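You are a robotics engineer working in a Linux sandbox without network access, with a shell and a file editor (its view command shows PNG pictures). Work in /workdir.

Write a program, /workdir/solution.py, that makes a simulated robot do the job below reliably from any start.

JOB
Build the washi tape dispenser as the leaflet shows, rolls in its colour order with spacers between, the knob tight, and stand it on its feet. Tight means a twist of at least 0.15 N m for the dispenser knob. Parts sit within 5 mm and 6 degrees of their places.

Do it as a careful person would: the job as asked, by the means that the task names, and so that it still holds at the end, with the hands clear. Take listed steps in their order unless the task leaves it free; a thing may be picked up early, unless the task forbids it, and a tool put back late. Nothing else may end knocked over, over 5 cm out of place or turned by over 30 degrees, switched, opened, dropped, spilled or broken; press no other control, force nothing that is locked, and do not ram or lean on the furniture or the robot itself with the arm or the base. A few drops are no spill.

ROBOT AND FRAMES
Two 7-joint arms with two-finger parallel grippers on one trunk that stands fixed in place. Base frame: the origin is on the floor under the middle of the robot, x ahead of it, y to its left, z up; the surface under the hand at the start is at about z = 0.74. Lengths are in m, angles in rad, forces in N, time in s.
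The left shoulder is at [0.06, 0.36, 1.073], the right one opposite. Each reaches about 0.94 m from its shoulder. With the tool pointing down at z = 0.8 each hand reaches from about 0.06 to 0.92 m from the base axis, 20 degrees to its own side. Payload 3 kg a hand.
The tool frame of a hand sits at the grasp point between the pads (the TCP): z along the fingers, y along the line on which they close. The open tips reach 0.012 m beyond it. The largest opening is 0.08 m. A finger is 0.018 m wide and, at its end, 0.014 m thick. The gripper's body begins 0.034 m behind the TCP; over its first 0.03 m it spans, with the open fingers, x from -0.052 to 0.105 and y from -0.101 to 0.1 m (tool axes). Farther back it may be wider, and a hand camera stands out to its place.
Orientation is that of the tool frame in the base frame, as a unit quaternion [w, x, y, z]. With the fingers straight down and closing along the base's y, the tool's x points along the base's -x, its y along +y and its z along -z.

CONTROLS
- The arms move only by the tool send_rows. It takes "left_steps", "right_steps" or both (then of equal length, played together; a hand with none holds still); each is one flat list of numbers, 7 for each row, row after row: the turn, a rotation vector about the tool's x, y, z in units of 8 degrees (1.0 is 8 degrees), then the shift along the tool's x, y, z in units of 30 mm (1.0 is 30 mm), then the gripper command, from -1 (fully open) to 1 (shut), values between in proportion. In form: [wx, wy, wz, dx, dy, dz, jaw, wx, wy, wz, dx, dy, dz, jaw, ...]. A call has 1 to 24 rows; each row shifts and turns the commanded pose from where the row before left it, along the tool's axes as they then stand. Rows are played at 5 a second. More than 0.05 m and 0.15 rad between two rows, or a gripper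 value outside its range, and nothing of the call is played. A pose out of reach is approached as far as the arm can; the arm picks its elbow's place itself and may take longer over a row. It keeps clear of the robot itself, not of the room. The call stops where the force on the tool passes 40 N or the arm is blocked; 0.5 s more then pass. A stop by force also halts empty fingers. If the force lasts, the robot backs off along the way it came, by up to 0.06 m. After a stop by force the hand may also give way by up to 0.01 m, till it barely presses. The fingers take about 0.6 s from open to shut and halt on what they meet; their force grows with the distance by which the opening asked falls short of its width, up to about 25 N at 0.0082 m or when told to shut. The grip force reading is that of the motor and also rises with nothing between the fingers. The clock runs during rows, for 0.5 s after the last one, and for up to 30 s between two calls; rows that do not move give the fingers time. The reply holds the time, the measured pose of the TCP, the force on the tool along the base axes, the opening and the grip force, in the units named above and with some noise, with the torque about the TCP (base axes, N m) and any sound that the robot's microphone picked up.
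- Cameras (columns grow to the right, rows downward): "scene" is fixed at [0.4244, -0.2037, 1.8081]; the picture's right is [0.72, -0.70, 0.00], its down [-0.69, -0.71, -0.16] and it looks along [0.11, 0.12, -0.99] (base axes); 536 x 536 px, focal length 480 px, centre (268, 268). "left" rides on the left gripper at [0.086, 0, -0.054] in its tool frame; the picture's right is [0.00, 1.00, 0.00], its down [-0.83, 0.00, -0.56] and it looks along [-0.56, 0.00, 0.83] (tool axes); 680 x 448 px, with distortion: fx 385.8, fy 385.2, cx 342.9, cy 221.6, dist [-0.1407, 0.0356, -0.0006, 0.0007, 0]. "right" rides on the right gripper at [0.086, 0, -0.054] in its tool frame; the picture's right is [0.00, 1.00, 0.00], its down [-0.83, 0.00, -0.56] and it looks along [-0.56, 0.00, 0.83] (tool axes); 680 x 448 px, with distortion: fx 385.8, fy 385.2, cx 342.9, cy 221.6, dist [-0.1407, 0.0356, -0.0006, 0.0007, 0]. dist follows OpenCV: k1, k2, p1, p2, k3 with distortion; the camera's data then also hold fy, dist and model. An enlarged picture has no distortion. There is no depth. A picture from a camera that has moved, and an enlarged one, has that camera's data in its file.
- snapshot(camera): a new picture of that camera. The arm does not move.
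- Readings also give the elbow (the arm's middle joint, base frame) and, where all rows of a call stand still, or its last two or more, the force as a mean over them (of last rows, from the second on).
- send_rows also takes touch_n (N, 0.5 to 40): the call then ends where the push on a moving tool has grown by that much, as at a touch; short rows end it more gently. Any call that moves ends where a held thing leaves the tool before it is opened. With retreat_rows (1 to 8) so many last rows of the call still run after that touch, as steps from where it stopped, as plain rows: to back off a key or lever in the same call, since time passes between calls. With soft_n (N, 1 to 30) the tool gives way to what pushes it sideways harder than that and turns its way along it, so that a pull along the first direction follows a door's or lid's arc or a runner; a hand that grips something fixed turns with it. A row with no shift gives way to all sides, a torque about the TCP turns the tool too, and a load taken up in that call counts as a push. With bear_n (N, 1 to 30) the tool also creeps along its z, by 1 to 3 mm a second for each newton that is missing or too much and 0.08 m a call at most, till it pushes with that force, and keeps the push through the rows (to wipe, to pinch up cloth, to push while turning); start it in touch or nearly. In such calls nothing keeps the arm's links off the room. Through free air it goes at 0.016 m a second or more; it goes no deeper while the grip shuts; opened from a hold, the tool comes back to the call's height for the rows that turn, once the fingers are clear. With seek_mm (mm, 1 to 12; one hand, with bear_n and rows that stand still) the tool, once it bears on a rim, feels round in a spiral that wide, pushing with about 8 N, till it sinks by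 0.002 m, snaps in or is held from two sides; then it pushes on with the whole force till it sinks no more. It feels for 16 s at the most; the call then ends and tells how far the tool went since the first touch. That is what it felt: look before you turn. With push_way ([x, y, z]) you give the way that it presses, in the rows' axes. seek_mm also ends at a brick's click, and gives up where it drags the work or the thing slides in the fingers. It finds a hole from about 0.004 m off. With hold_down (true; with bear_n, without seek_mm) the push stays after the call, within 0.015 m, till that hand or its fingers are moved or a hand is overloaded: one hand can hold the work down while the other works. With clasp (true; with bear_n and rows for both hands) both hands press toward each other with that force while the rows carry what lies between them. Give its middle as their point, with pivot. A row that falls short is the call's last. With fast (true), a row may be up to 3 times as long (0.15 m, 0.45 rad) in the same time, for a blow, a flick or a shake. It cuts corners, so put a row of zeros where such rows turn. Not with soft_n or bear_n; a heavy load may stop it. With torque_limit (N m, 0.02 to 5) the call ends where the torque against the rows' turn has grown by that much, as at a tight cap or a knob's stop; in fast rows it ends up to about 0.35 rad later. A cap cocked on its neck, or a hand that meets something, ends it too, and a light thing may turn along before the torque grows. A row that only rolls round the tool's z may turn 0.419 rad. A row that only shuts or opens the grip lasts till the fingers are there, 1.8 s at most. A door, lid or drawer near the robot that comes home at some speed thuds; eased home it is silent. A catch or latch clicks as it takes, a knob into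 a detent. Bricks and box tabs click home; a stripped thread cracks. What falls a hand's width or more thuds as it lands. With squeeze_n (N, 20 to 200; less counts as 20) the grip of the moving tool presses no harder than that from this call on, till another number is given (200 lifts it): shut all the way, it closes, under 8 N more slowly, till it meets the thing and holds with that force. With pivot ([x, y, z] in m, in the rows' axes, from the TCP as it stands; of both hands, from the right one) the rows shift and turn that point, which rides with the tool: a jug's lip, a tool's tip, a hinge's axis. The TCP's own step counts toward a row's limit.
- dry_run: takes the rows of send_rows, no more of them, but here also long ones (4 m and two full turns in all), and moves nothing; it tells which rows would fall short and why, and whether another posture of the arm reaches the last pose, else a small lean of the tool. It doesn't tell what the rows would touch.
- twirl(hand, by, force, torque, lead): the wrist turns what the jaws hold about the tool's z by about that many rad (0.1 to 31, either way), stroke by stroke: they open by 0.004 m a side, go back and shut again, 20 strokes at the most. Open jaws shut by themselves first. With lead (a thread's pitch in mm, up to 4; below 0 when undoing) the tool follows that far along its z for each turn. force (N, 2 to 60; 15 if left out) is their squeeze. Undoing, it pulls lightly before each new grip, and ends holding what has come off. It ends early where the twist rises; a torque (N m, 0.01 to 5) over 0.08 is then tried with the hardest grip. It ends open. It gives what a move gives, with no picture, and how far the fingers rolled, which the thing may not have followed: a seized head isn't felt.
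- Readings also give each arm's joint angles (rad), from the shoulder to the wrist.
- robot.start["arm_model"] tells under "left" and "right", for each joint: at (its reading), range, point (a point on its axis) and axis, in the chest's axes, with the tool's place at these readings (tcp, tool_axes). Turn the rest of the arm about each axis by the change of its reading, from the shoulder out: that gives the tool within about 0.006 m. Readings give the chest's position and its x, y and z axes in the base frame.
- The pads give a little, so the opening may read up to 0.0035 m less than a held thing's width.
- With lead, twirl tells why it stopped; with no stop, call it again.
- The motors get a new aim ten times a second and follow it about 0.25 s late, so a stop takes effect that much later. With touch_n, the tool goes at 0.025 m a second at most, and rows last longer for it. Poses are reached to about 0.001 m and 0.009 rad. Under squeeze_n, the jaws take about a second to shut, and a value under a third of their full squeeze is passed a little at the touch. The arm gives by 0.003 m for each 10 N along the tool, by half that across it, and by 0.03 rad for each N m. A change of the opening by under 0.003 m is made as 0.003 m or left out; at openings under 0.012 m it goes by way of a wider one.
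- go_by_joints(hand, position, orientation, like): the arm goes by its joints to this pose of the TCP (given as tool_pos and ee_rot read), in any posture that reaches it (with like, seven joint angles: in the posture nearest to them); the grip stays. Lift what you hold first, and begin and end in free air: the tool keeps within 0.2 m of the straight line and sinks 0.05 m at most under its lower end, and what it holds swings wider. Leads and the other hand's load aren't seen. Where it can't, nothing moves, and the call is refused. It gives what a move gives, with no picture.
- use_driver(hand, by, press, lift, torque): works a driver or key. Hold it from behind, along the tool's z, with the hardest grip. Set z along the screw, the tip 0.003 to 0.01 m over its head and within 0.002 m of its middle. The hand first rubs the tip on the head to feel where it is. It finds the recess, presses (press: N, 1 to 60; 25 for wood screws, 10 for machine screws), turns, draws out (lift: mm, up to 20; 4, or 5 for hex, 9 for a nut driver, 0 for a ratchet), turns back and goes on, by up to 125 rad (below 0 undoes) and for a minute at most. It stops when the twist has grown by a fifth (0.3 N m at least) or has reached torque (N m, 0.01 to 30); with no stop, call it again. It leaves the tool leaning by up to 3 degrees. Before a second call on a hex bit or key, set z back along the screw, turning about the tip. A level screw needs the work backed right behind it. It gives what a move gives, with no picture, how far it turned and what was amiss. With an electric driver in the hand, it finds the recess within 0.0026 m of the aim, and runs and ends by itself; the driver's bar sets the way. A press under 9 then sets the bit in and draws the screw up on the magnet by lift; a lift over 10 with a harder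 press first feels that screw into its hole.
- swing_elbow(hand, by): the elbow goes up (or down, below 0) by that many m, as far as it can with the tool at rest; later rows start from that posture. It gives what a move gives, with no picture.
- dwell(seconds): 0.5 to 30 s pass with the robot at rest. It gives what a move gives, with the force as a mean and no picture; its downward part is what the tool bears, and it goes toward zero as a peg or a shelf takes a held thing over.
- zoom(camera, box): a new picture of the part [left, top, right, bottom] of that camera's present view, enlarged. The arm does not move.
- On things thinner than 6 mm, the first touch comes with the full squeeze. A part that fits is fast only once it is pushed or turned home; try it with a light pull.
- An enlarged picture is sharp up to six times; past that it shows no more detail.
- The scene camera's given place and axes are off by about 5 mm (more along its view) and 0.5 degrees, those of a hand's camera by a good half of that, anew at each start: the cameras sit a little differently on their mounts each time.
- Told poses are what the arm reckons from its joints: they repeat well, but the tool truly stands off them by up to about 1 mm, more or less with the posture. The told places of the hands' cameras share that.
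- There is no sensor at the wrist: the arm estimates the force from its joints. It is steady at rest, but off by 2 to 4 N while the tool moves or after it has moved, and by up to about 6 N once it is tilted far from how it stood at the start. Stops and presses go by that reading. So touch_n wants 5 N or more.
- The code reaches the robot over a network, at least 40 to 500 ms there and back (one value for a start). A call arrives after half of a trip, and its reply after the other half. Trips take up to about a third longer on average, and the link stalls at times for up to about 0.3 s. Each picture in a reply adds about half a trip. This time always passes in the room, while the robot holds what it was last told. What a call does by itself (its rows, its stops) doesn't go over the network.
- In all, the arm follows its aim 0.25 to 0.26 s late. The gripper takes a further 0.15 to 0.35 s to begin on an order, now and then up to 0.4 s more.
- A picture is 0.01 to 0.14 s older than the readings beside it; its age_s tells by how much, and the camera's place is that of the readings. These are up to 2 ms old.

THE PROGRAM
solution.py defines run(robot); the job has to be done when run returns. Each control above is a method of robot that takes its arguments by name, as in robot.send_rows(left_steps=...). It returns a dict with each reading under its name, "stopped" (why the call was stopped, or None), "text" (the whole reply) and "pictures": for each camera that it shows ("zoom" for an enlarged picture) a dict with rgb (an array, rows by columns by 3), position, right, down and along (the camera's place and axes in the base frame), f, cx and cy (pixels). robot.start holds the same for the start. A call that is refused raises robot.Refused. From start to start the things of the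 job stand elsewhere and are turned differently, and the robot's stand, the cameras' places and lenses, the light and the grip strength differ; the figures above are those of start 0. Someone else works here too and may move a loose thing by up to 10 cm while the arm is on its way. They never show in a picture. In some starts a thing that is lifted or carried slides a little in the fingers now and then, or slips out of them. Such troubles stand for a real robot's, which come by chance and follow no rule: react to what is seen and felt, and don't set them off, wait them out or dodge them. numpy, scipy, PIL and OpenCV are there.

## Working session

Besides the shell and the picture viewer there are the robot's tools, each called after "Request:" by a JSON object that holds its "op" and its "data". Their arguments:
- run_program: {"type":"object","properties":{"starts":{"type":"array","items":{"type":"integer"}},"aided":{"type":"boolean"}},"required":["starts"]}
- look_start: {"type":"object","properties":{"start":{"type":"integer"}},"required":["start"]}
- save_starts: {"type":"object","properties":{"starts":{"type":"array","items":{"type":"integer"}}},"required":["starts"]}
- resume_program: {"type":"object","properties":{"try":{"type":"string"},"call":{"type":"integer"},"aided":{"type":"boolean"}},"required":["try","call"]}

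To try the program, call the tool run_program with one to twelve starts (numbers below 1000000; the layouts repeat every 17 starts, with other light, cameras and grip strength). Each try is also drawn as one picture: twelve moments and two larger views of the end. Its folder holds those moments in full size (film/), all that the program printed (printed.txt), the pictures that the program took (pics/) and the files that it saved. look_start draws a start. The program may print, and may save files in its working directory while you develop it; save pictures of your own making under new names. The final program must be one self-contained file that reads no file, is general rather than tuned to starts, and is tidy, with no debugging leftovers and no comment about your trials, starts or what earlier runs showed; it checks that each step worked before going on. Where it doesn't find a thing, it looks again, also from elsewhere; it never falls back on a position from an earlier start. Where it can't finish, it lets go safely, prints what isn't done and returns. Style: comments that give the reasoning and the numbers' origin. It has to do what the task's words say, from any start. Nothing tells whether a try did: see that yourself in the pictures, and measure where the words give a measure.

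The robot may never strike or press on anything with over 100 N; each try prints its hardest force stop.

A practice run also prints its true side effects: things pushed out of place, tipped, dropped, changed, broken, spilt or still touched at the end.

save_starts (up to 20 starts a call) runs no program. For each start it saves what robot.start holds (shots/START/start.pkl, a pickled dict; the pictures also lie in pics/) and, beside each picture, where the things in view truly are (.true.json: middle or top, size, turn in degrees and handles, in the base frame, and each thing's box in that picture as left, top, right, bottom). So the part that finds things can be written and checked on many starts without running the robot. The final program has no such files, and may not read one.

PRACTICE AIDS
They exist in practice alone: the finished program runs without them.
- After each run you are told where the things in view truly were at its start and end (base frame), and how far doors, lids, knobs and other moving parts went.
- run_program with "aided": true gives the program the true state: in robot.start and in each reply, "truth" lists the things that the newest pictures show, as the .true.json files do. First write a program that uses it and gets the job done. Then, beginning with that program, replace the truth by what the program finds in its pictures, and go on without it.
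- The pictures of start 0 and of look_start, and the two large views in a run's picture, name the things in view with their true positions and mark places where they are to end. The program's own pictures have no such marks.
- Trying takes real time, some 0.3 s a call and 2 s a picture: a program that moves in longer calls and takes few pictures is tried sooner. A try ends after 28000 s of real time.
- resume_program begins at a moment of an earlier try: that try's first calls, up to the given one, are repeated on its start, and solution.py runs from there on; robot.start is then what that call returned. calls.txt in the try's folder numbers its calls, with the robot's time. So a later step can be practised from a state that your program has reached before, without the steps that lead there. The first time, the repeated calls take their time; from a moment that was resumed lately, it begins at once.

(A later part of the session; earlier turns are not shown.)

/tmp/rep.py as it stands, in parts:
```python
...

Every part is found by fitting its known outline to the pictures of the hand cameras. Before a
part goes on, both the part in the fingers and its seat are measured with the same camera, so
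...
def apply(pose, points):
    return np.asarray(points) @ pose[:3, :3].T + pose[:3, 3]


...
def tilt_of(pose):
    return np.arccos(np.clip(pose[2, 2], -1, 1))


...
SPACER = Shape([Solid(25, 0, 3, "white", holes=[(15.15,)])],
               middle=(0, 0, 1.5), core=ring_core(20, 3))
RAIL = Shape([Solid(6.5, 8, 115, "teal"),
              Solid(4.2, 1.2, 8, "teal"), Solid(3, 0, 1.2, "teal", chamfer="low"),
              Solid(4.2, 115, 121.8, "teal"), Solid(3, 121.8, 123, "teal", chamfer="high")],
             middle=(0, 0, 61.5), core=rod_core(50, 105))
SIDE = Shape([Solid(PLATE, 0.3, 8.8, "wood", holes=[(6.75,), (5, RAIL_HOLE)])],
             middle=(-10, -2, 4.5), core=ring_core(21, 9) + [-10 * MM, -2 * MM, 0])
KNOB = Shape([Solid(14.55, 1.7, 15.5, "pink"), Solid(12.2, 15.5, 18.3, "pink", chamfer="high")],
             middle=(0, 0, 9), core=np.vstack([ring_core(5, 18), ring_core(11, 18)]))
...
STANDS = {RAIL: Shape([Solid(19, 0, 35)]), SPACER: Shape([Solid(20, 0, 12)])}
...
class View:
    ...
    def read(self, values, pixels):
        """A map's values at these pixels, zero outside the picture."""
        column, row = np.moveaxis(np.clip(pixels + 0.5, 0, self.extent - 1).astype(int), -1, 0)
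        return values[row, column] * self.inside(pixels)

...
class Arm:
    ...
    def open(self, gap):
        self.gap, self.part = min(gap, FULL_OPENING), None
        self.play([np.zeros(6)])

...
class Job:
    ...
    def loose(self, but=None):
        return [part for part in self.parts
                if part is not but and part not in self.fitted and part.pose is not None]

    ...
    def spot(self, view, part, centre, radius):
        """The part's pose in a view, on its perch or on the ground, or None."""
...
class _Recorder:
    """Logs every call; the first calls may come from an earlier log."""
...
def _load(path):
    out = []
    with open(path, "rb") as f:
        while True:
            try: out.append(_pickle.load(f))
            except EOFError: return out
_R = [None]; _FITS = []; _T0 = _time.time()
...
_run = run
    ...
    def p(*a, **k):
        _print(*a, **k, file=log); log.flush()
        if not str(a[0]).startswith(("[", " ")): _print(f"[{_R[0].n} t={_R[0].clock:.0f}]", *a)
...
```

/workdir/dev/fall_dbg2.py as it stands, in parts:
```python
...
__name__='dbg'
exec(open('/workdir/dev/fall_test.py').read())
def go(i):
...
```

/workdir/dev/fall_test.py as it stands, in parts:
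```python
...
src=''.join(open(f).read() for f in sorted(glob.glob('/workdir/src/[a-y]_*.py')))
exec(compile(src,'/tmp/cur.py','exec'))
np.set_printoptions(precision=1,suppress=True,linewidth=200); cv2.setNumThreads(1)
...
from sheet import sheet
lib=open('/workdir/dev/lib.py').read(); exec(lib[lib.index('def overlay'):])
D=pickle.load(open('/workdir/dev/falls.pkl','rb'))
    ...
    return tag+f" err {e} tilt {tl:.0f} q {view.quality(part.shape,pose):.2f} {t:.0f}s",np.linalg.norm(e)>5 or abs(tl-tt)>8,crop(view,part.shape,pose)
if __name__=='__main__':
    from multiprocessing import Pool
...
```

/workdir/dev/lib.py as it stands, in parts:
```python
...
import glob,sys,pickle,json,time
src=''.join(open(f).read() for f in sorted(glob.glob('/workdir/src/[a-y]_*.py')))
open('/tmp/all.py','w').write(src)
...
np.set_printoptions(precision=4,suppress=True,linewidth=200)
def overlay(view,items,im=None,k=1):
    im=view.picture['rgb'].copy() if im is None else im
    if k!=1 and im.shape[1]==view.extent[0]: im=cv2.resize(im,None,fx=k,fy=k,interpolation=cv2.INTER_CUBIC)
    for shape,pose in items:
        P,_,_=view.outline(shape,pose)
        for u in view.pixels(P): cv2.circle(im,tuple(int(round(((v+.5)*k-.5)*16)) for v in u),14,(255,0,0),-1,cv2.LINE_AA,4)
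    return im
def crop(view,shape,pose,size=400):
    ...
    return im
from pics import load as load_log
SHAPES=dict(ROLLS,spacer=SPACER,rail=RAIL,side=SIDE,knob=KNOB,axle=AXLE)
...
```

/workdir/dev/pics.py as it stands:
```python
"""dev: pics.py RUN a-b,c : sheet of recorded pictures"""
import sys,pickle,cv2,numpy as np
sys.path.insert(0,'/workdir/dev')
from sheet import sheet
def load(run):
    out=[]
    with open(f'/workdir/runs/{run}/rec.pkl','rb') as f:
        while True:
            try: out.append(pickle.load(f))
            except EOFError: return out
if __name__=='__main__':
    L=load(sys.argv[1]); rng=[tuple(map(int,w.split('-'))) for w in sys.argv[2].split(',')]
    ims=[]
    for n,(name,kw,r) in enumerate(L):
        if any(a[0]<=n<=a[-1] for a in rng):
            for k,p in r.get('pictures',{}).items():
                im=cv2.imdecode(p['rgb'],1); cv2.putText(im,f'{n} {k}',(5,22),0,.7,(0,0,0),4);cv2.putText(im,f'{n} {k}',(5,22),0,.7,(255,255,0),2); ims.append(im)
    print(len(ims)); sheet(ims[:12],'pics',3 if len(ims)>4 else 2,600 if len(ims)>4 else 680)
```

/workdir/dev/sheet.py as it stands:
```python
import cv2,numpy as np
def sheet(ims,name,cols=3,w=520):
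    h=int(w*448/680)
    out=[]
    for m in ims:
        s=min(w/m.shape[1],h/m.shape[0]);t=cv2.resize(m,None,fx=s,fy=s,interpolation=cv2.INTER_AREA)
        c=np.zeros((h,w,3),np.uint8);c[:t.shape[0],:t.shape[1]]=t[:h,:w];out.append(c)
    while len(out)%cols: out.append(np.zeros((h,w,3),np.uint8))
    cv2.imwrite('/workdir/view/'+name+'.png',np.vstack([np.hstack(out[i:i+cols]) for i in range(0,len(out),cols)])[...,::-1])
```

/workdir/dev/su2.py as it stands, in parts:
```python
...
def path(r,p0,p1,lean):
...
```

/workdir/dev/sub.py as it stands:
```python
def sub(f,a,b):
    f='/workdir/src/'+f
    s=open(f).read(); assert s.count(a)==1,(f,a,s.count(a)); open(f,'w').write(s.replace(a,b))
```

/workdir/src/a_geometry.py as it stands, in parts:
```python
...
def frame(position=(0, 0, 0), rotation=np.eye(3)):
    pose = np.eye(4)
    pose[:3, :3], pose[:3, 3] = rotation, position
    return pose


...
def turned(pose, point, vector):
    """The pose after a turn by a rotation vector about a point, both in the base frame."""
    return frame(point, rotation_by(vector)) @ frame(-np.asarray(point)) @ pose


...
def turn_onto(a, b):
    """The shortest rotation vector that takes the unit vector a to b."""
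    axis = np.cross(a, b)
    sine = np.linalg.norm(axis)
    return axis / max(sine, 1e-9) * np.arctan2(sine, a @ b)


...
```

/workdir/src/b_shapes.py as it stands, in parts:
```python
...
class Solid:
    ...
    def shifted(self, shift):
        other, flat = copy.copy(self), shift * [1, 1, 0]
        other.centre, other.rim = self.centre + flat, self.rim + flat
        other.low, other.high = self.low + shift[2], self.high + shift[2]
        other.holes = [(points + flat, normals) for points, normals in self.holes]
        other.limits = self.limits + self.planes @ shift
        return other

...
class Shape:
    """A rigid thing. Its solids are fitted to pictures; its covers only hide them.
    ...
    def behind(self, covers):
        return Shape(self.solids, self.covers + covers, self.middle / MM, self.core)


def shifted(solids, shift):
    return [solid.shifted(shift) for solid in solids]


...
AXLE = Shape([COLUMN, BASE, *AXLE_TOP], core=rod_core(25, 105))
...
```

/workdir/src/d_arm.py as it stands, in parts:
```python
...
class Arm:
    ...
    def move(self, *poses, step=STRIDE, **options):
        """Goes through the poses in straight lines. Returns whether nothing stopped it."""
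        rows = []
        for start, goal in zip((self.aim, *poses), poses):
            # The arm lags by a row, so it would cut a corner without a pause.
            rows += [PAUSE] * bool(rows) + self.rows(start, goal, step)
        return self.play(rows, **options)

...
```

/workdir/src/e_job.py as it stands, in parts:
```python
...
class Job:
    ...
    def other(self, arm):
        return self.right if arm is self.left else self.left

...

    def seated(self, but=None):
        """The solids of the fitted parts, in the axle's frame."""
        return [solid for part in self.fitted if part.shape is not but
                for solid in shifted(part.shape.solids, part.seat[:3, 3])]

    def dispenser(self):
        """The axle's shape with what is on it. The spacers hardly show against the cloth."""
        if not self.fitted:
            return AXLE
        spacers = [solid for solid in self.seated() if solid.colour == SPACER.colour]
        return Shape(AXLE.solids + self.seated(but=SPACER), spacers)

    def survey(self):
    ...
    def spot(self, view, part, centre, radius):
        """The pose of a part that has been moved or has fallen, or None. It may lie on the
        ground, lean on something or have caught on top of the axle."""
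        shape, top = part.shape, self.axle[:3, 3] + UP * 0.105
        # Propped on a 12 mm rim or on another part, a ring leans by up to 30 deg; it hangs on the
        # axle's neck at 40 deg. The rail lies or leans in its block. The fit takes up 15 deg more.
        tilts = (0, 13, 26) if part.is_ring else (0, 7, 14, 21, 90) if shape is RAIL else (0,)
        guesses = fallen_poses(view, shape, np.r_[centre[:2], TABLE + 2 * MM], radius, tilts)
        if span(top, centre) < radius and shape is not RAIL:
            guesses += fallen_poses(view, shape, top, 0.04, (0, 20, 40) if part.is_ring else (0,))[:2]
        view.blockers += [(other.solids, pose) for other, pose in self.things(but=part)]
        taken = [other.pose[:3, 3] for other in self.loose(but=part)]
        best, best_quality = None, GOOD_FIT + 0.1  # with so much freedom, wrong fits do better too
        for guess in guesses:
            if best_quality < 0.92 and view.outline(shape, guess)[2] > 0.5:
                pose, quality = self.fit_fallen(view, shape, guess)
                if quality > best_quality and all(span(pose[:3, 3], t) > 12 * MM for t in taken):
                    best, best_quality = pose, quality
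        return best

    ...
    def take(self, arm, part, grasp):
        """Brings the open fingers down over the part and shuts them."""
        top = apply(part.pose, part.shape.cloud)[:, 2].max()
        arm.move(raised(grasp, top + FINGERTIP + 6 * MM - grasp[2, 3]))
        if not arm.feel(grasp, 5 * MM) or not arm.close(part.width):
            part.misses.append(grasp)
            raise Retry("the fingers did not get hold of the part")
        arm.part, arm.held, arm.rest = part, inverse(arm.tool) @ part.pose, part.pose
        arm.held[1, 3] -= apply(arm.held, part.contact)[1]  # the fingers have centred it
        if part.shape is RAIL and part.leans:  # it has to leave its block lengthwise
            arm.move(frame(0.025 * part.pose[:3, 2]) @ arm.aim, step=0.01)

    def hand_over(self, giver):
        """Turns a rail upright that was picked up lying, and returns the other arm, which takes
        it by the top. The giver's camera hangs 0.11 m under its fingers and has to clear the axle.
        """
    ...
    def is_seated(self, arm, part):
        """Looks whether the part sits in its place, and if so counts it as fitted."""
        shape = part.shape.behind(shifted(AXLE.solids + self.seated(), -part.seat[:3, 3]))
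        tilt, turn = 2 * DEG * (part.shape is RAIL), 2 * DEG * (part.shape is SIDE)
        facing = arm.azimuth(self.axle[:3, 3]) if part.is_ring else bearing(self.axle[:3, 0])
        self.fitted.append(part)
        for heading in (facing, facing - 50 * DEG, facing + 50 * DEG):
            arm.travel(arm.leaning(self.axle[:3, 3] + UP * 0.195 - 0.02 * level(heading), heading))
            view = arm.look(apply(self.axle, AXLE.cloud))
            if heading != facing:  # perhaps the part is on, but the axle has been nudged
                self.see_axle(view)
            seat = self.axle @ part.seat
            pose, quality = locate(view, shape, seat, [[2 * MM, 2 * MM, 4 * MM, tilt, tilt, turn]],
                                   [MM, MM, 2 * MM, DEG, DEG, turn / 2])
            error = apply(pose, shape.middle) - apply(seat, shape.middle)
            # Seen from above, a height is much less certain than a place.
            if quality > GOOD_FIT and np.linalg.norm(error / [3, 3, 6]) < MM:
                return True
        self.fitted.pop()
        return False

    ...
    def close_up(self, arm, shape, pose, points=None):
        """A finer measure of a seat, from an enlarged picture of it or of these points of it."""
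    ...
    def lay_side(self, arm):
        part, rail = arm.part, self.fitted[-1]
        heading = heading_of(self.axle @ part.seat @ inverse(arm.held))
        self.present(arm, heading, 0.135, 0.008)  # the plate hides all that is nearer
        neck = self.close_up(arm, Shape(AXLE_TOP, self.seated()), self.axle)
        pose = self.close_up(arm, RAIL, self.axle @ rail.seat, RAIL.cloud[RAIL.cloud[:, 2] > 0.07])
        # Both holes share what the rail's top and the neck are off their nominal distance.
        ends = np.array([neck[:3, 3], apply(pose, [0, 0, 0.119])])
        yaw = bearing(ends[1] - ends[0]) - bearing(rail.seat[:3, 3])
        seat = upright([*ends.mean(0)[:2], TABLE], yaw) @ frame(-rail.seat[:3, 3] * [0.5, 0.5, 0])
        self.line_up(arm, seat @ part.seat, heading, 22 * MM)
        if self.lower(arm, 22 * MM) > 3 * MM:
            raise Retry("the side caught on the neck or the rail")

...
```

View /workdir/view/a.png

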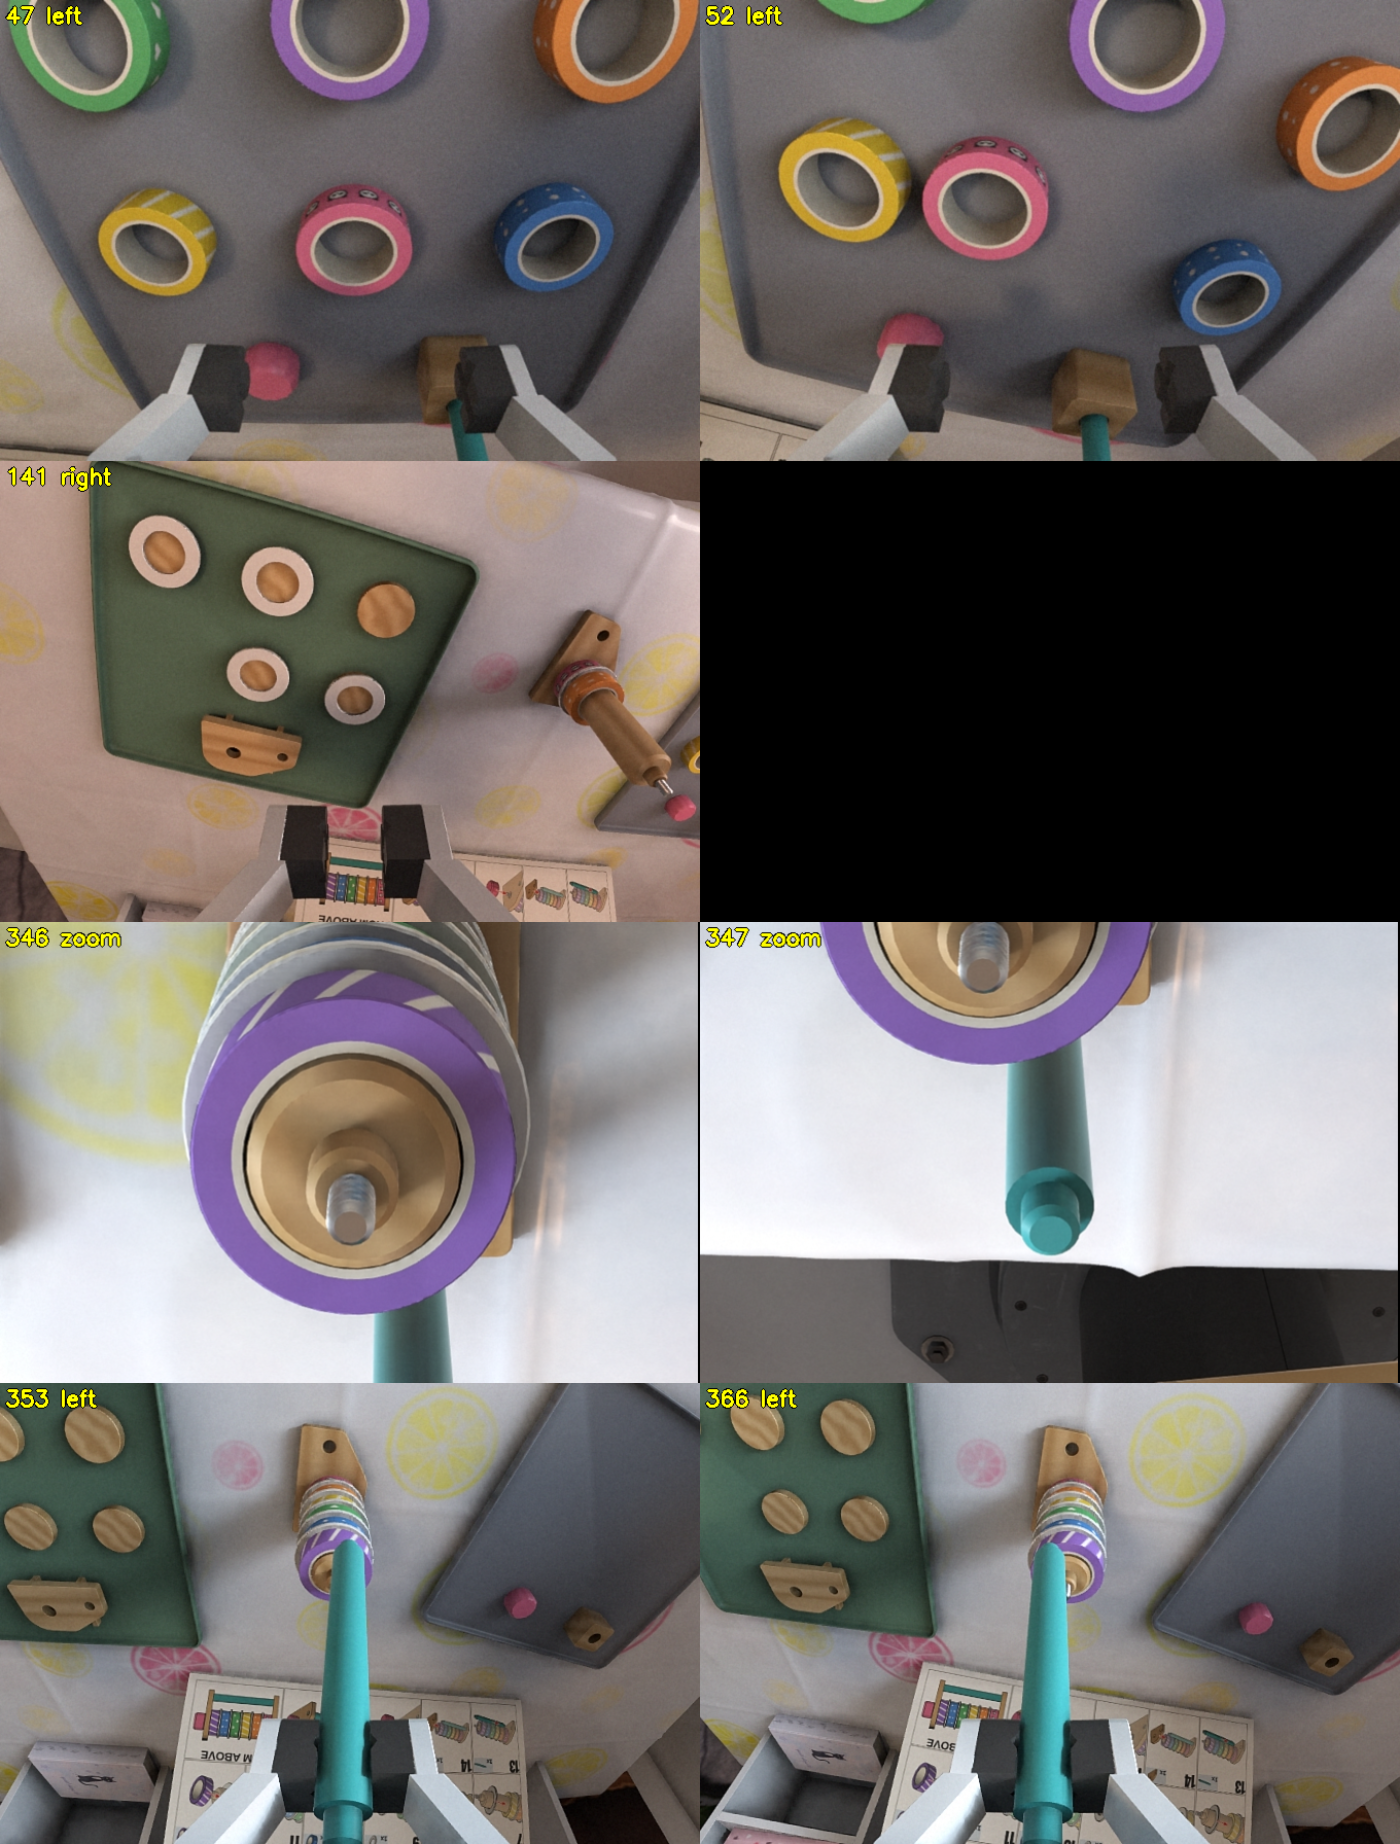

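```bash
cd /workdir && cat > dev/spot_dbg.py <<'E'
"""dev: spot_dbg.py RUN CALL[,CALL] : replays a run with its own program and runs the CURRENT spot at these calls"""
import sys,glob,io,contextlib,types,pickle,os
run_name=sys.argv[1]
out=f'/workdir/runs/{run_name}/spots.pkl'
if not os.path.exists(out):
    src=open(f'/workdir/runs/{run_name}/solution.py').read()
    exec(compile(src,'/tmp/rep.py','exec'))
    log=_load(f'/workdir/runs/{run_name}/rec.pkl'); _R[0]=_Recorder(None,log,10**6)
    cases=[]; _spot=Job.spot
    def rec(s,view,part,centre,radius):
        arm=min(s.arms,key=lambda a:np.linalg.norm(a.tool[:3,3]-view.tool[:3,3]))
        cases.append(dict(n=_R[0].n,name=part.name,centre=centre,radius=radius,side=arm.side,mount=arm.mount,reply=log[_R[0].n][2],start=log[0][2],
            trays=dict(s.trays),axle=s.axle,site=s.site,stands=[(a,'rail' if b is STANDS[RAIL] else 'spacer',c) for a,b,c in s.stands],
            poses={p.name:p.pose for p in s.parts},fitted=[p.name for p in s.fitted],opening=arm.opening,tool=arm.tool))
        return _spot(s,view,part,centre,radius)
    Job.spot=rec
    try:
        with contextlib.redirect_stdout(io.StringIO()): _run(_R[0])
    except SystemExit as e: print(e)
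    pickle.dump(cases,open(out,'wb')); print(len(cases),'cases')
E
cat > dev/spot_test.py <<'E'
"""dev: spot_test.py RUNGLOB FILTER [v] : the current spot on the recorded cases"""
import sys,glob,pickle,time,types
src=''.join(open(f).read() for f in sorted(glob.glob('/workdir/src/[a-y]_*.py')))
exec(compile(src,'/tmp/cur.py','exec'))
np.set_printoptions(precision=1,suppress=True,linewidth=200); cv2.setNumThreads(1)
sys.path.insert(0,'/workdir/dev')
from sheet import sheet
lib=open('/workdir/dev/lib.py').read(); exec(lib[lib.index('def overlay'):lib.index('from pics')])
D=[dict(c,run=f.split('/')[-2]) for f in sorted(glob.glob(f'/workdir/runs/{sys.argv[1]}/spots.pkl')) for c in pickle.load(open(f,'rb'))]
def dec(p): return dict(p,rgb=cv2.imdecode(p['rgb'],1))
def one(i):
    d=D[i]
    job=Job(types.SimpleNamespace(start=dict(d['start'],pictures={k:dec(p) for k,p in d['start']['pictures'].items()})))
    job.trays,job.axle,job.site=d['trays'],d['axle'],d['site']
    job.stands=[(s,STANDS[RAIL if k=='rail' else SPACER],q) for s,k,q in d['stands']]
    by={p.name:p for p in job.parts}; part=by[d['name']]
    for k,v in d['poses'].items(): by[k].pose=v
    job.fitted=[by[k] for k in d['fitted']]
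    arm=getattr(job,d['side']); arm.mount,arm.opening,arm.tool=d['mount'],d['opening'],d['tool']
    view=arm.view(dec(list(d['reply']['pictures'].values())[0]))
    key={'spacer':'disc','rail':'rail','side':'side','knob':'knob'}.get(d['name'].split()[0],d['name'].split()[0])
    known=[apply(p.pose,p.shape.middle) for p in job.loose(part) if p.shape is part.shape]+[apply(job.axle@p.seat,p.shape.middle) for p in job.fitted]
    T=[t for t in d['reply'].get('truth',[]) if key in t['name'] and not(key=='disc' and any(np.linalg.norm(t['centre']-k)<.006 for k in known))]
    def mid(pose): return apply(pose,[-.0125,-.002,.0045] if part.shape is SIDE else part.shape.middle)
    notes=[]; ff=job.fit_fallen
    def f(view,shape,g):
        pose,q=ff(view,shape,g); notes.append((round(q,2),int(min([np.linalg.norm(mid(pose)-t['centre']) for t in T],default=.999)*1e3),pose)); return pose,q
    job.fit_fallen=f
    t=time.process_time(); pose=job.spot(view,part,d['centre'],d['radius']); t=time.process_time()-t
    tag=f"{d['run'][1:3]}{d['run'][9:]:>3} {d['n']} {d['name']} r{d['radius']} {t:.0f}s "; extra=' '+str([n[:2] for n in notes if n[0]>.55]) if 'v' in sys.argv[3:] else ''
    if pose is None: return tag+f"NONE (true {[np.round(np.array(t['centre'])*1e3) for t in T]})"+extra,bool(T),view.picture['rgb'].copy()
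    if not T: return tag+"FALSE"+extra,True,crop(view,part.shape,pose)
    tr=min(T,key=lambda t:np.linalg.norm(mid(pose)-t['centre'])); e=(mid(pose)-tr['centre'])*1e3
    tl,tt=np.degrees(tilt_of(pose)),tr['tilt']
    if part.shape not in(KNOB,SIDE): tl,tt=min(tl,180-tl),min(tt,180-tt)
    return tag+f"err {e} tilt {tl:.0f}/{tt}"+extra,np.linalg.norm(e)>(5 if d['radius']<.15 else 20) or abs(tl-tt)>(8 if d['radius']<.15 else 20),crop(view,part.shape,pose)
if __name__=='__main__':
    from multiprocessing import Pool
    idx=[i for i,d in enumerate(D) if eval(sys.argv[2],dict(n=d['n'],name=d['name'],run=d['run'],far=d['radius']>.15))]
    ims=[]; good=0
    with Pool(2) as P:
        for line,bad,im in P.imap(one,idx):
            good+=not bad
            if bad or 'v' in sys.argv[3:]: print(line,'  <<<<<' if bad else '',flush=True)
            if bad: cv2.putText(im,line[:20],(5,45),0,.7,(0,0,255),2); ims.append(im)
    print(good,'good of',len(idx))
    if ims: sheet(ims[:12],'rep',3 if len(ims)>4 else 2,500)
E
(timeout 570 python dev/spot_dbg.py 021_start8; timeout 400 python dev/spot_dbg.py 021_start3) & (timeout 1500 python dev/spot_dbg.py 021_start4 ; timeout 1000 python dev/spot_dbg.py 021_start1); wait
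```

```text
5 cases
38 cases
Still running in the background as job /tmp/bash_jobs.1000/a3013cbb650c (pid 7289).
```

```bash
cd /workdir && python - <<'E'
import sys,re; sys.path.insert(0,'dev')
from sub import sub
f='e_job.py'
sub(f,'''        taken = [other.pose[:3, 3] for other in self.loose(but=part)]
''','''        taken = [other.pose[:3, 3] for other in self.loose(but=part) if other.shape is shape]
''')
sub(f,'''        arm.held[1, 3] -= apply(arm.held, part.contact)[1]  # the fingers have centred it
        if part.shape is RAIL and part.leans:  # it has to leave its block lengthwise
            arm.move(frame(0.025 * part.pose[:3, 2]) @ arm.aim, step=0.01)
''','''        arm.held[1, 3] -= apply(arm.held, part.contact)[1]  # the fingers have centred it
        if part.shape is RAIL:
            axis = arm.held[:3, 2]  # they have also turned it parallel to the pads
            arm.held = turned(arm.held, np.zeros(3), turn_onto(axis, axis * [1, 0, 1]))
            if part.leans:  # it has to leave its block lengthwise
                arm.move(frame(0.025 * part.pose[:3, 2]) @ arm.aim, step=0.01)
''')
sub(f,'''        pose = self.close_up(arm, RAIL, self.axle @ rail.seat, RAIL.cloud[RAIL.cloud[:, 2] > 0.07])
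''','''        pose = self.close_up(arm, self.in_place(rail), self.axle @ rail.seat,
                             RAIL.cloud[RAIL.cloud[:, 2] > 0.07])
''')
sub(f,'''        shape = part.shape.behind(shifted(AXLE.solids + self.seated(), -part.seat[:3, 3]))
''','''        shape = self.in_place(part)
''')
sub(f,'''    def seated(self, but=None):
        """The solids of the fitted parts, in the axle's frame."""
        return [solid for part in self.fitted if part.shape is not but
                for solid in shifted(part.shape.solids, part.seat[:3, 3])]
''','''    def seated(self, but=None):
        """The solids of the fitted parts, in the axle's frame."""
        return [solid for part in self.fitted if part is not but
                for solid in shifted(part.shape.solids, part.seat[:3, 3])]

    def in_place(self, part):
        """The part's shape, as far as it shows among the others on the axle."""
        return part.shape.behind(shifted(AXLE.solids + self.seated(but=part), -part.seat[:3, 3]))
''')
sub(f,'''        spacers = [solid for solid in self.seated() if solid.colour == SPACER.colour]
        return Shape(AXLE.solids + self.seated(but=SPACER), spacers)
''','''        solids = AXLE.solids + self.seated()
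        spacers = [solid for solid in solids if solid.colour == SPACER.colour]
        return Shape([solid for solid in solids if solid not in spacers], spacers)
''')
E
grep -n "seated(" src/e_job.py
```

```text
174:    def seated(self, but=None):
181:        return part.shape.behind(shifted(AXLE.solids + self.seated(but=part), -part.seat[:3, 3]))
187:        solids = AXLE.solids + self.seated()
643:                if over_axle and self.is_seated(self.arm_for(self.axle[:3, 3]), part):
654:        if not self.is_seated(arm, part):
657:    def is_seated(self, arm, part):
767:        self.axle = self.close_up(arm, Shape([BASE], self.seated() + [COLUMN]), self.axle)
776:        neck = self.close_up(arm, Shape(AXLE_TOP, self.seated()), self.axle)
791:        stud = self.close_up(arm, Shape(AXLE_TOP[3:], self.seated()), self.axle)
```

```bash
cd /workdir && cat /tmp/bash_jobs.1000/a3013cbb650c/stdout; timeout 570 python dev/spot_test.py '021*' "'spacer' in name" v
```

```text
5 cases
38 cases
18 cases
21  1 68 spacer 1 r0.22 9s NONE (true [array([529., -87., 753.])]) [(np.float64(0.61), 242), (np.float64(0.6), 386)]   <<<<<
21  1 70 spacer 1 r0.22 8s NONE (true [array([529., -87., 753.])]) [(np.float64(0.86), 107), (np.float64(0.67), 299)]   <<<<<
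21  1 72 spacer 1 r0.22 11s NONE (true [array([529., -87., 753.])]) []   <<<<<
21  1 75 spacer 1 r0.22 11s NONE (true [array([529., -87., 753.])]) []   <<<<<
21  1 78 spacer 1 r0.22 8s err [ 5.2  7.3 -7.5] tilt 0/0 [(np.float64(0.99), 11)] 
21  1 80 spacer 1 r0.12 2s err [0.3 0.3 1.3] tilt 0/0 [(np.float64(0.99), 1)] 
21  1 133 spacer 2 r0.22 4s err [-0.6  1.7  0.5] tilt 0/0 [(np.float64(0.95), 1)] 
21  1 135 spacer 2 r0.12 2s err [0.2 1.5 0.5] tilt 0/0 [(np.float64(0.94), 1)] 
21  1 204 spacer 4 r0.22 4s err [-0.3 -0.6 -0.3] tilt 12/12 [(np.float64(0.99), 0)] 
21  1 206 spacer 4 r0.12 2s err [ 0.7  1.  -0.8] tilt 11/12 [(np.float64(0.98), 1)] 
21  1 249 spacer 5 r0.22 4s err [ 2.7 -0.  -7.5] tilt 0/0 [(np.float64(0.99), 7)] 
21  1 251 spacer 5 r0.12 2s err [-0.9  0.1  0.4] tilt 0/0 [(np.float64(0.99), 1)] 
21  4 84 spacer 1 r0.22 12s NONE (true [array([685.,  -5., 851.])]) [(np.float64(0.59), 6)]   <<<<<
21  4 86 spacer 1 r0.22 10s NONE (true [array([685.,  -5., 851.])]) [(np.float64(0.74), 187), (np.float64(0.59), 25)]   <<<<<
21  4 88 spacer 1 r0.22 13s NONE (true [array([685.,  -5., 851.])]) [(np.float64(0.59), 191), (np.float64(0.74), 2)]   <<<<<
21  4 90 spacer 1 r0.22 11s NONE (true [array([685.,  -5., 851.])]) []   <<<<<
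21  4 93 spacer 1 r0.22 10s err [-2.2 -0.6  1.6] tilt 42/42 [(np.float64(0.8), 2)] 
21  4 95 spacer 1 r0.12 2s err [-1.2  0.7 -0.9] tilt 41/42 [(np.float64(0.79), 1)] 
21  4 185 spacer 3 r0.22 3s err [ 4.5 -0.3 -7.5] tilt 0/0 [(np.float64(0.99), 8)] 
21  4 187 spacer 3 r0.12 1s err [-0.9 -0.4 -0.4] tilt 0/0 [(np.float64(0.98), 1)] 
21  4 232 spacer 4 r0.22 6s NONE (true [array([ 712., -261.,  753.])]) [(np.float64(0.67), 159)]   <<<<<
21  4 234 spacer 4 r0.22 3s err [-1.   0.6  1.6] tilt 3/0 [(np.float64(0.99), 2)] 
21  4 236 spacer 4 r0.12 0s NONE (true [array([ 712., -261.,  753.])]) []   <<<<<
21  4 238 spacer 4 r0.22 3s err [ 6.1  1.8 -7.5] tilt 0/0 [(np.float64(0.99), 9)] 
21  4 240 spacer 4 r0.12 1s err [-1.2  0.4 -0.8] tilt 0/0 [(np.float64(0.98), 1)] 
21  4 294 spacer 5 r0.22 3s err [ 0.2  1.6 -5.5] tilt 0/14 [(np.float64(0.97), 5)] 
21  4 296 spacer 5 r0.12 13s err [-0.9  2.   0.3] tilt 14/14 [(np.float64(0.89), 2)] 
21  4 298 spacer 5 r0.12 12s err [-1.2  2.3 -5.5] tilt 0/14 [(np.float64(0.9), 6)]   <<<<<
21  4 300 spacer 5 r0.12 13s err [-1.   1.7 -0.9] tilt 11/14 [(np.float64(0.84), 2)] 
21  4 302 spacer 5 r0.12 14s err [-1.3  1.6 -0.9] tilt 11/14 [(np.float64(0.87), 2)] 
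21  8 83 spacer 1 r0.22 4s err [ 2.2  0.8 -5.5] tilt 0/12 [(np.float64(0.96), 5)] 
21  8 97 spacer 1 r0.12 2s err [-1.3 -0.4  0.5] tilt 0/0 [(np.float64(0.94), 1)] 
21  8 141 spacer 2 r0.22 9s err [224.6  40.6   1.8] tilt 33/0 [(np.float64(0.78), 228)]   <<<<<
21 good of 33
```

```bash
cd /workdir; ls; wc -l src/*.py
```

```text
dev
keep
mk.sh
mki.sh
pics
runs
shots
solution.py
src
start0
view
  127 src/a_geometry.py
  194 src/b_shapes.py
  334 src/c_vision.py
  237 src/d_arm.py
  917 src/e_job.py
   93 src/z_dev.py
 1902 total
```

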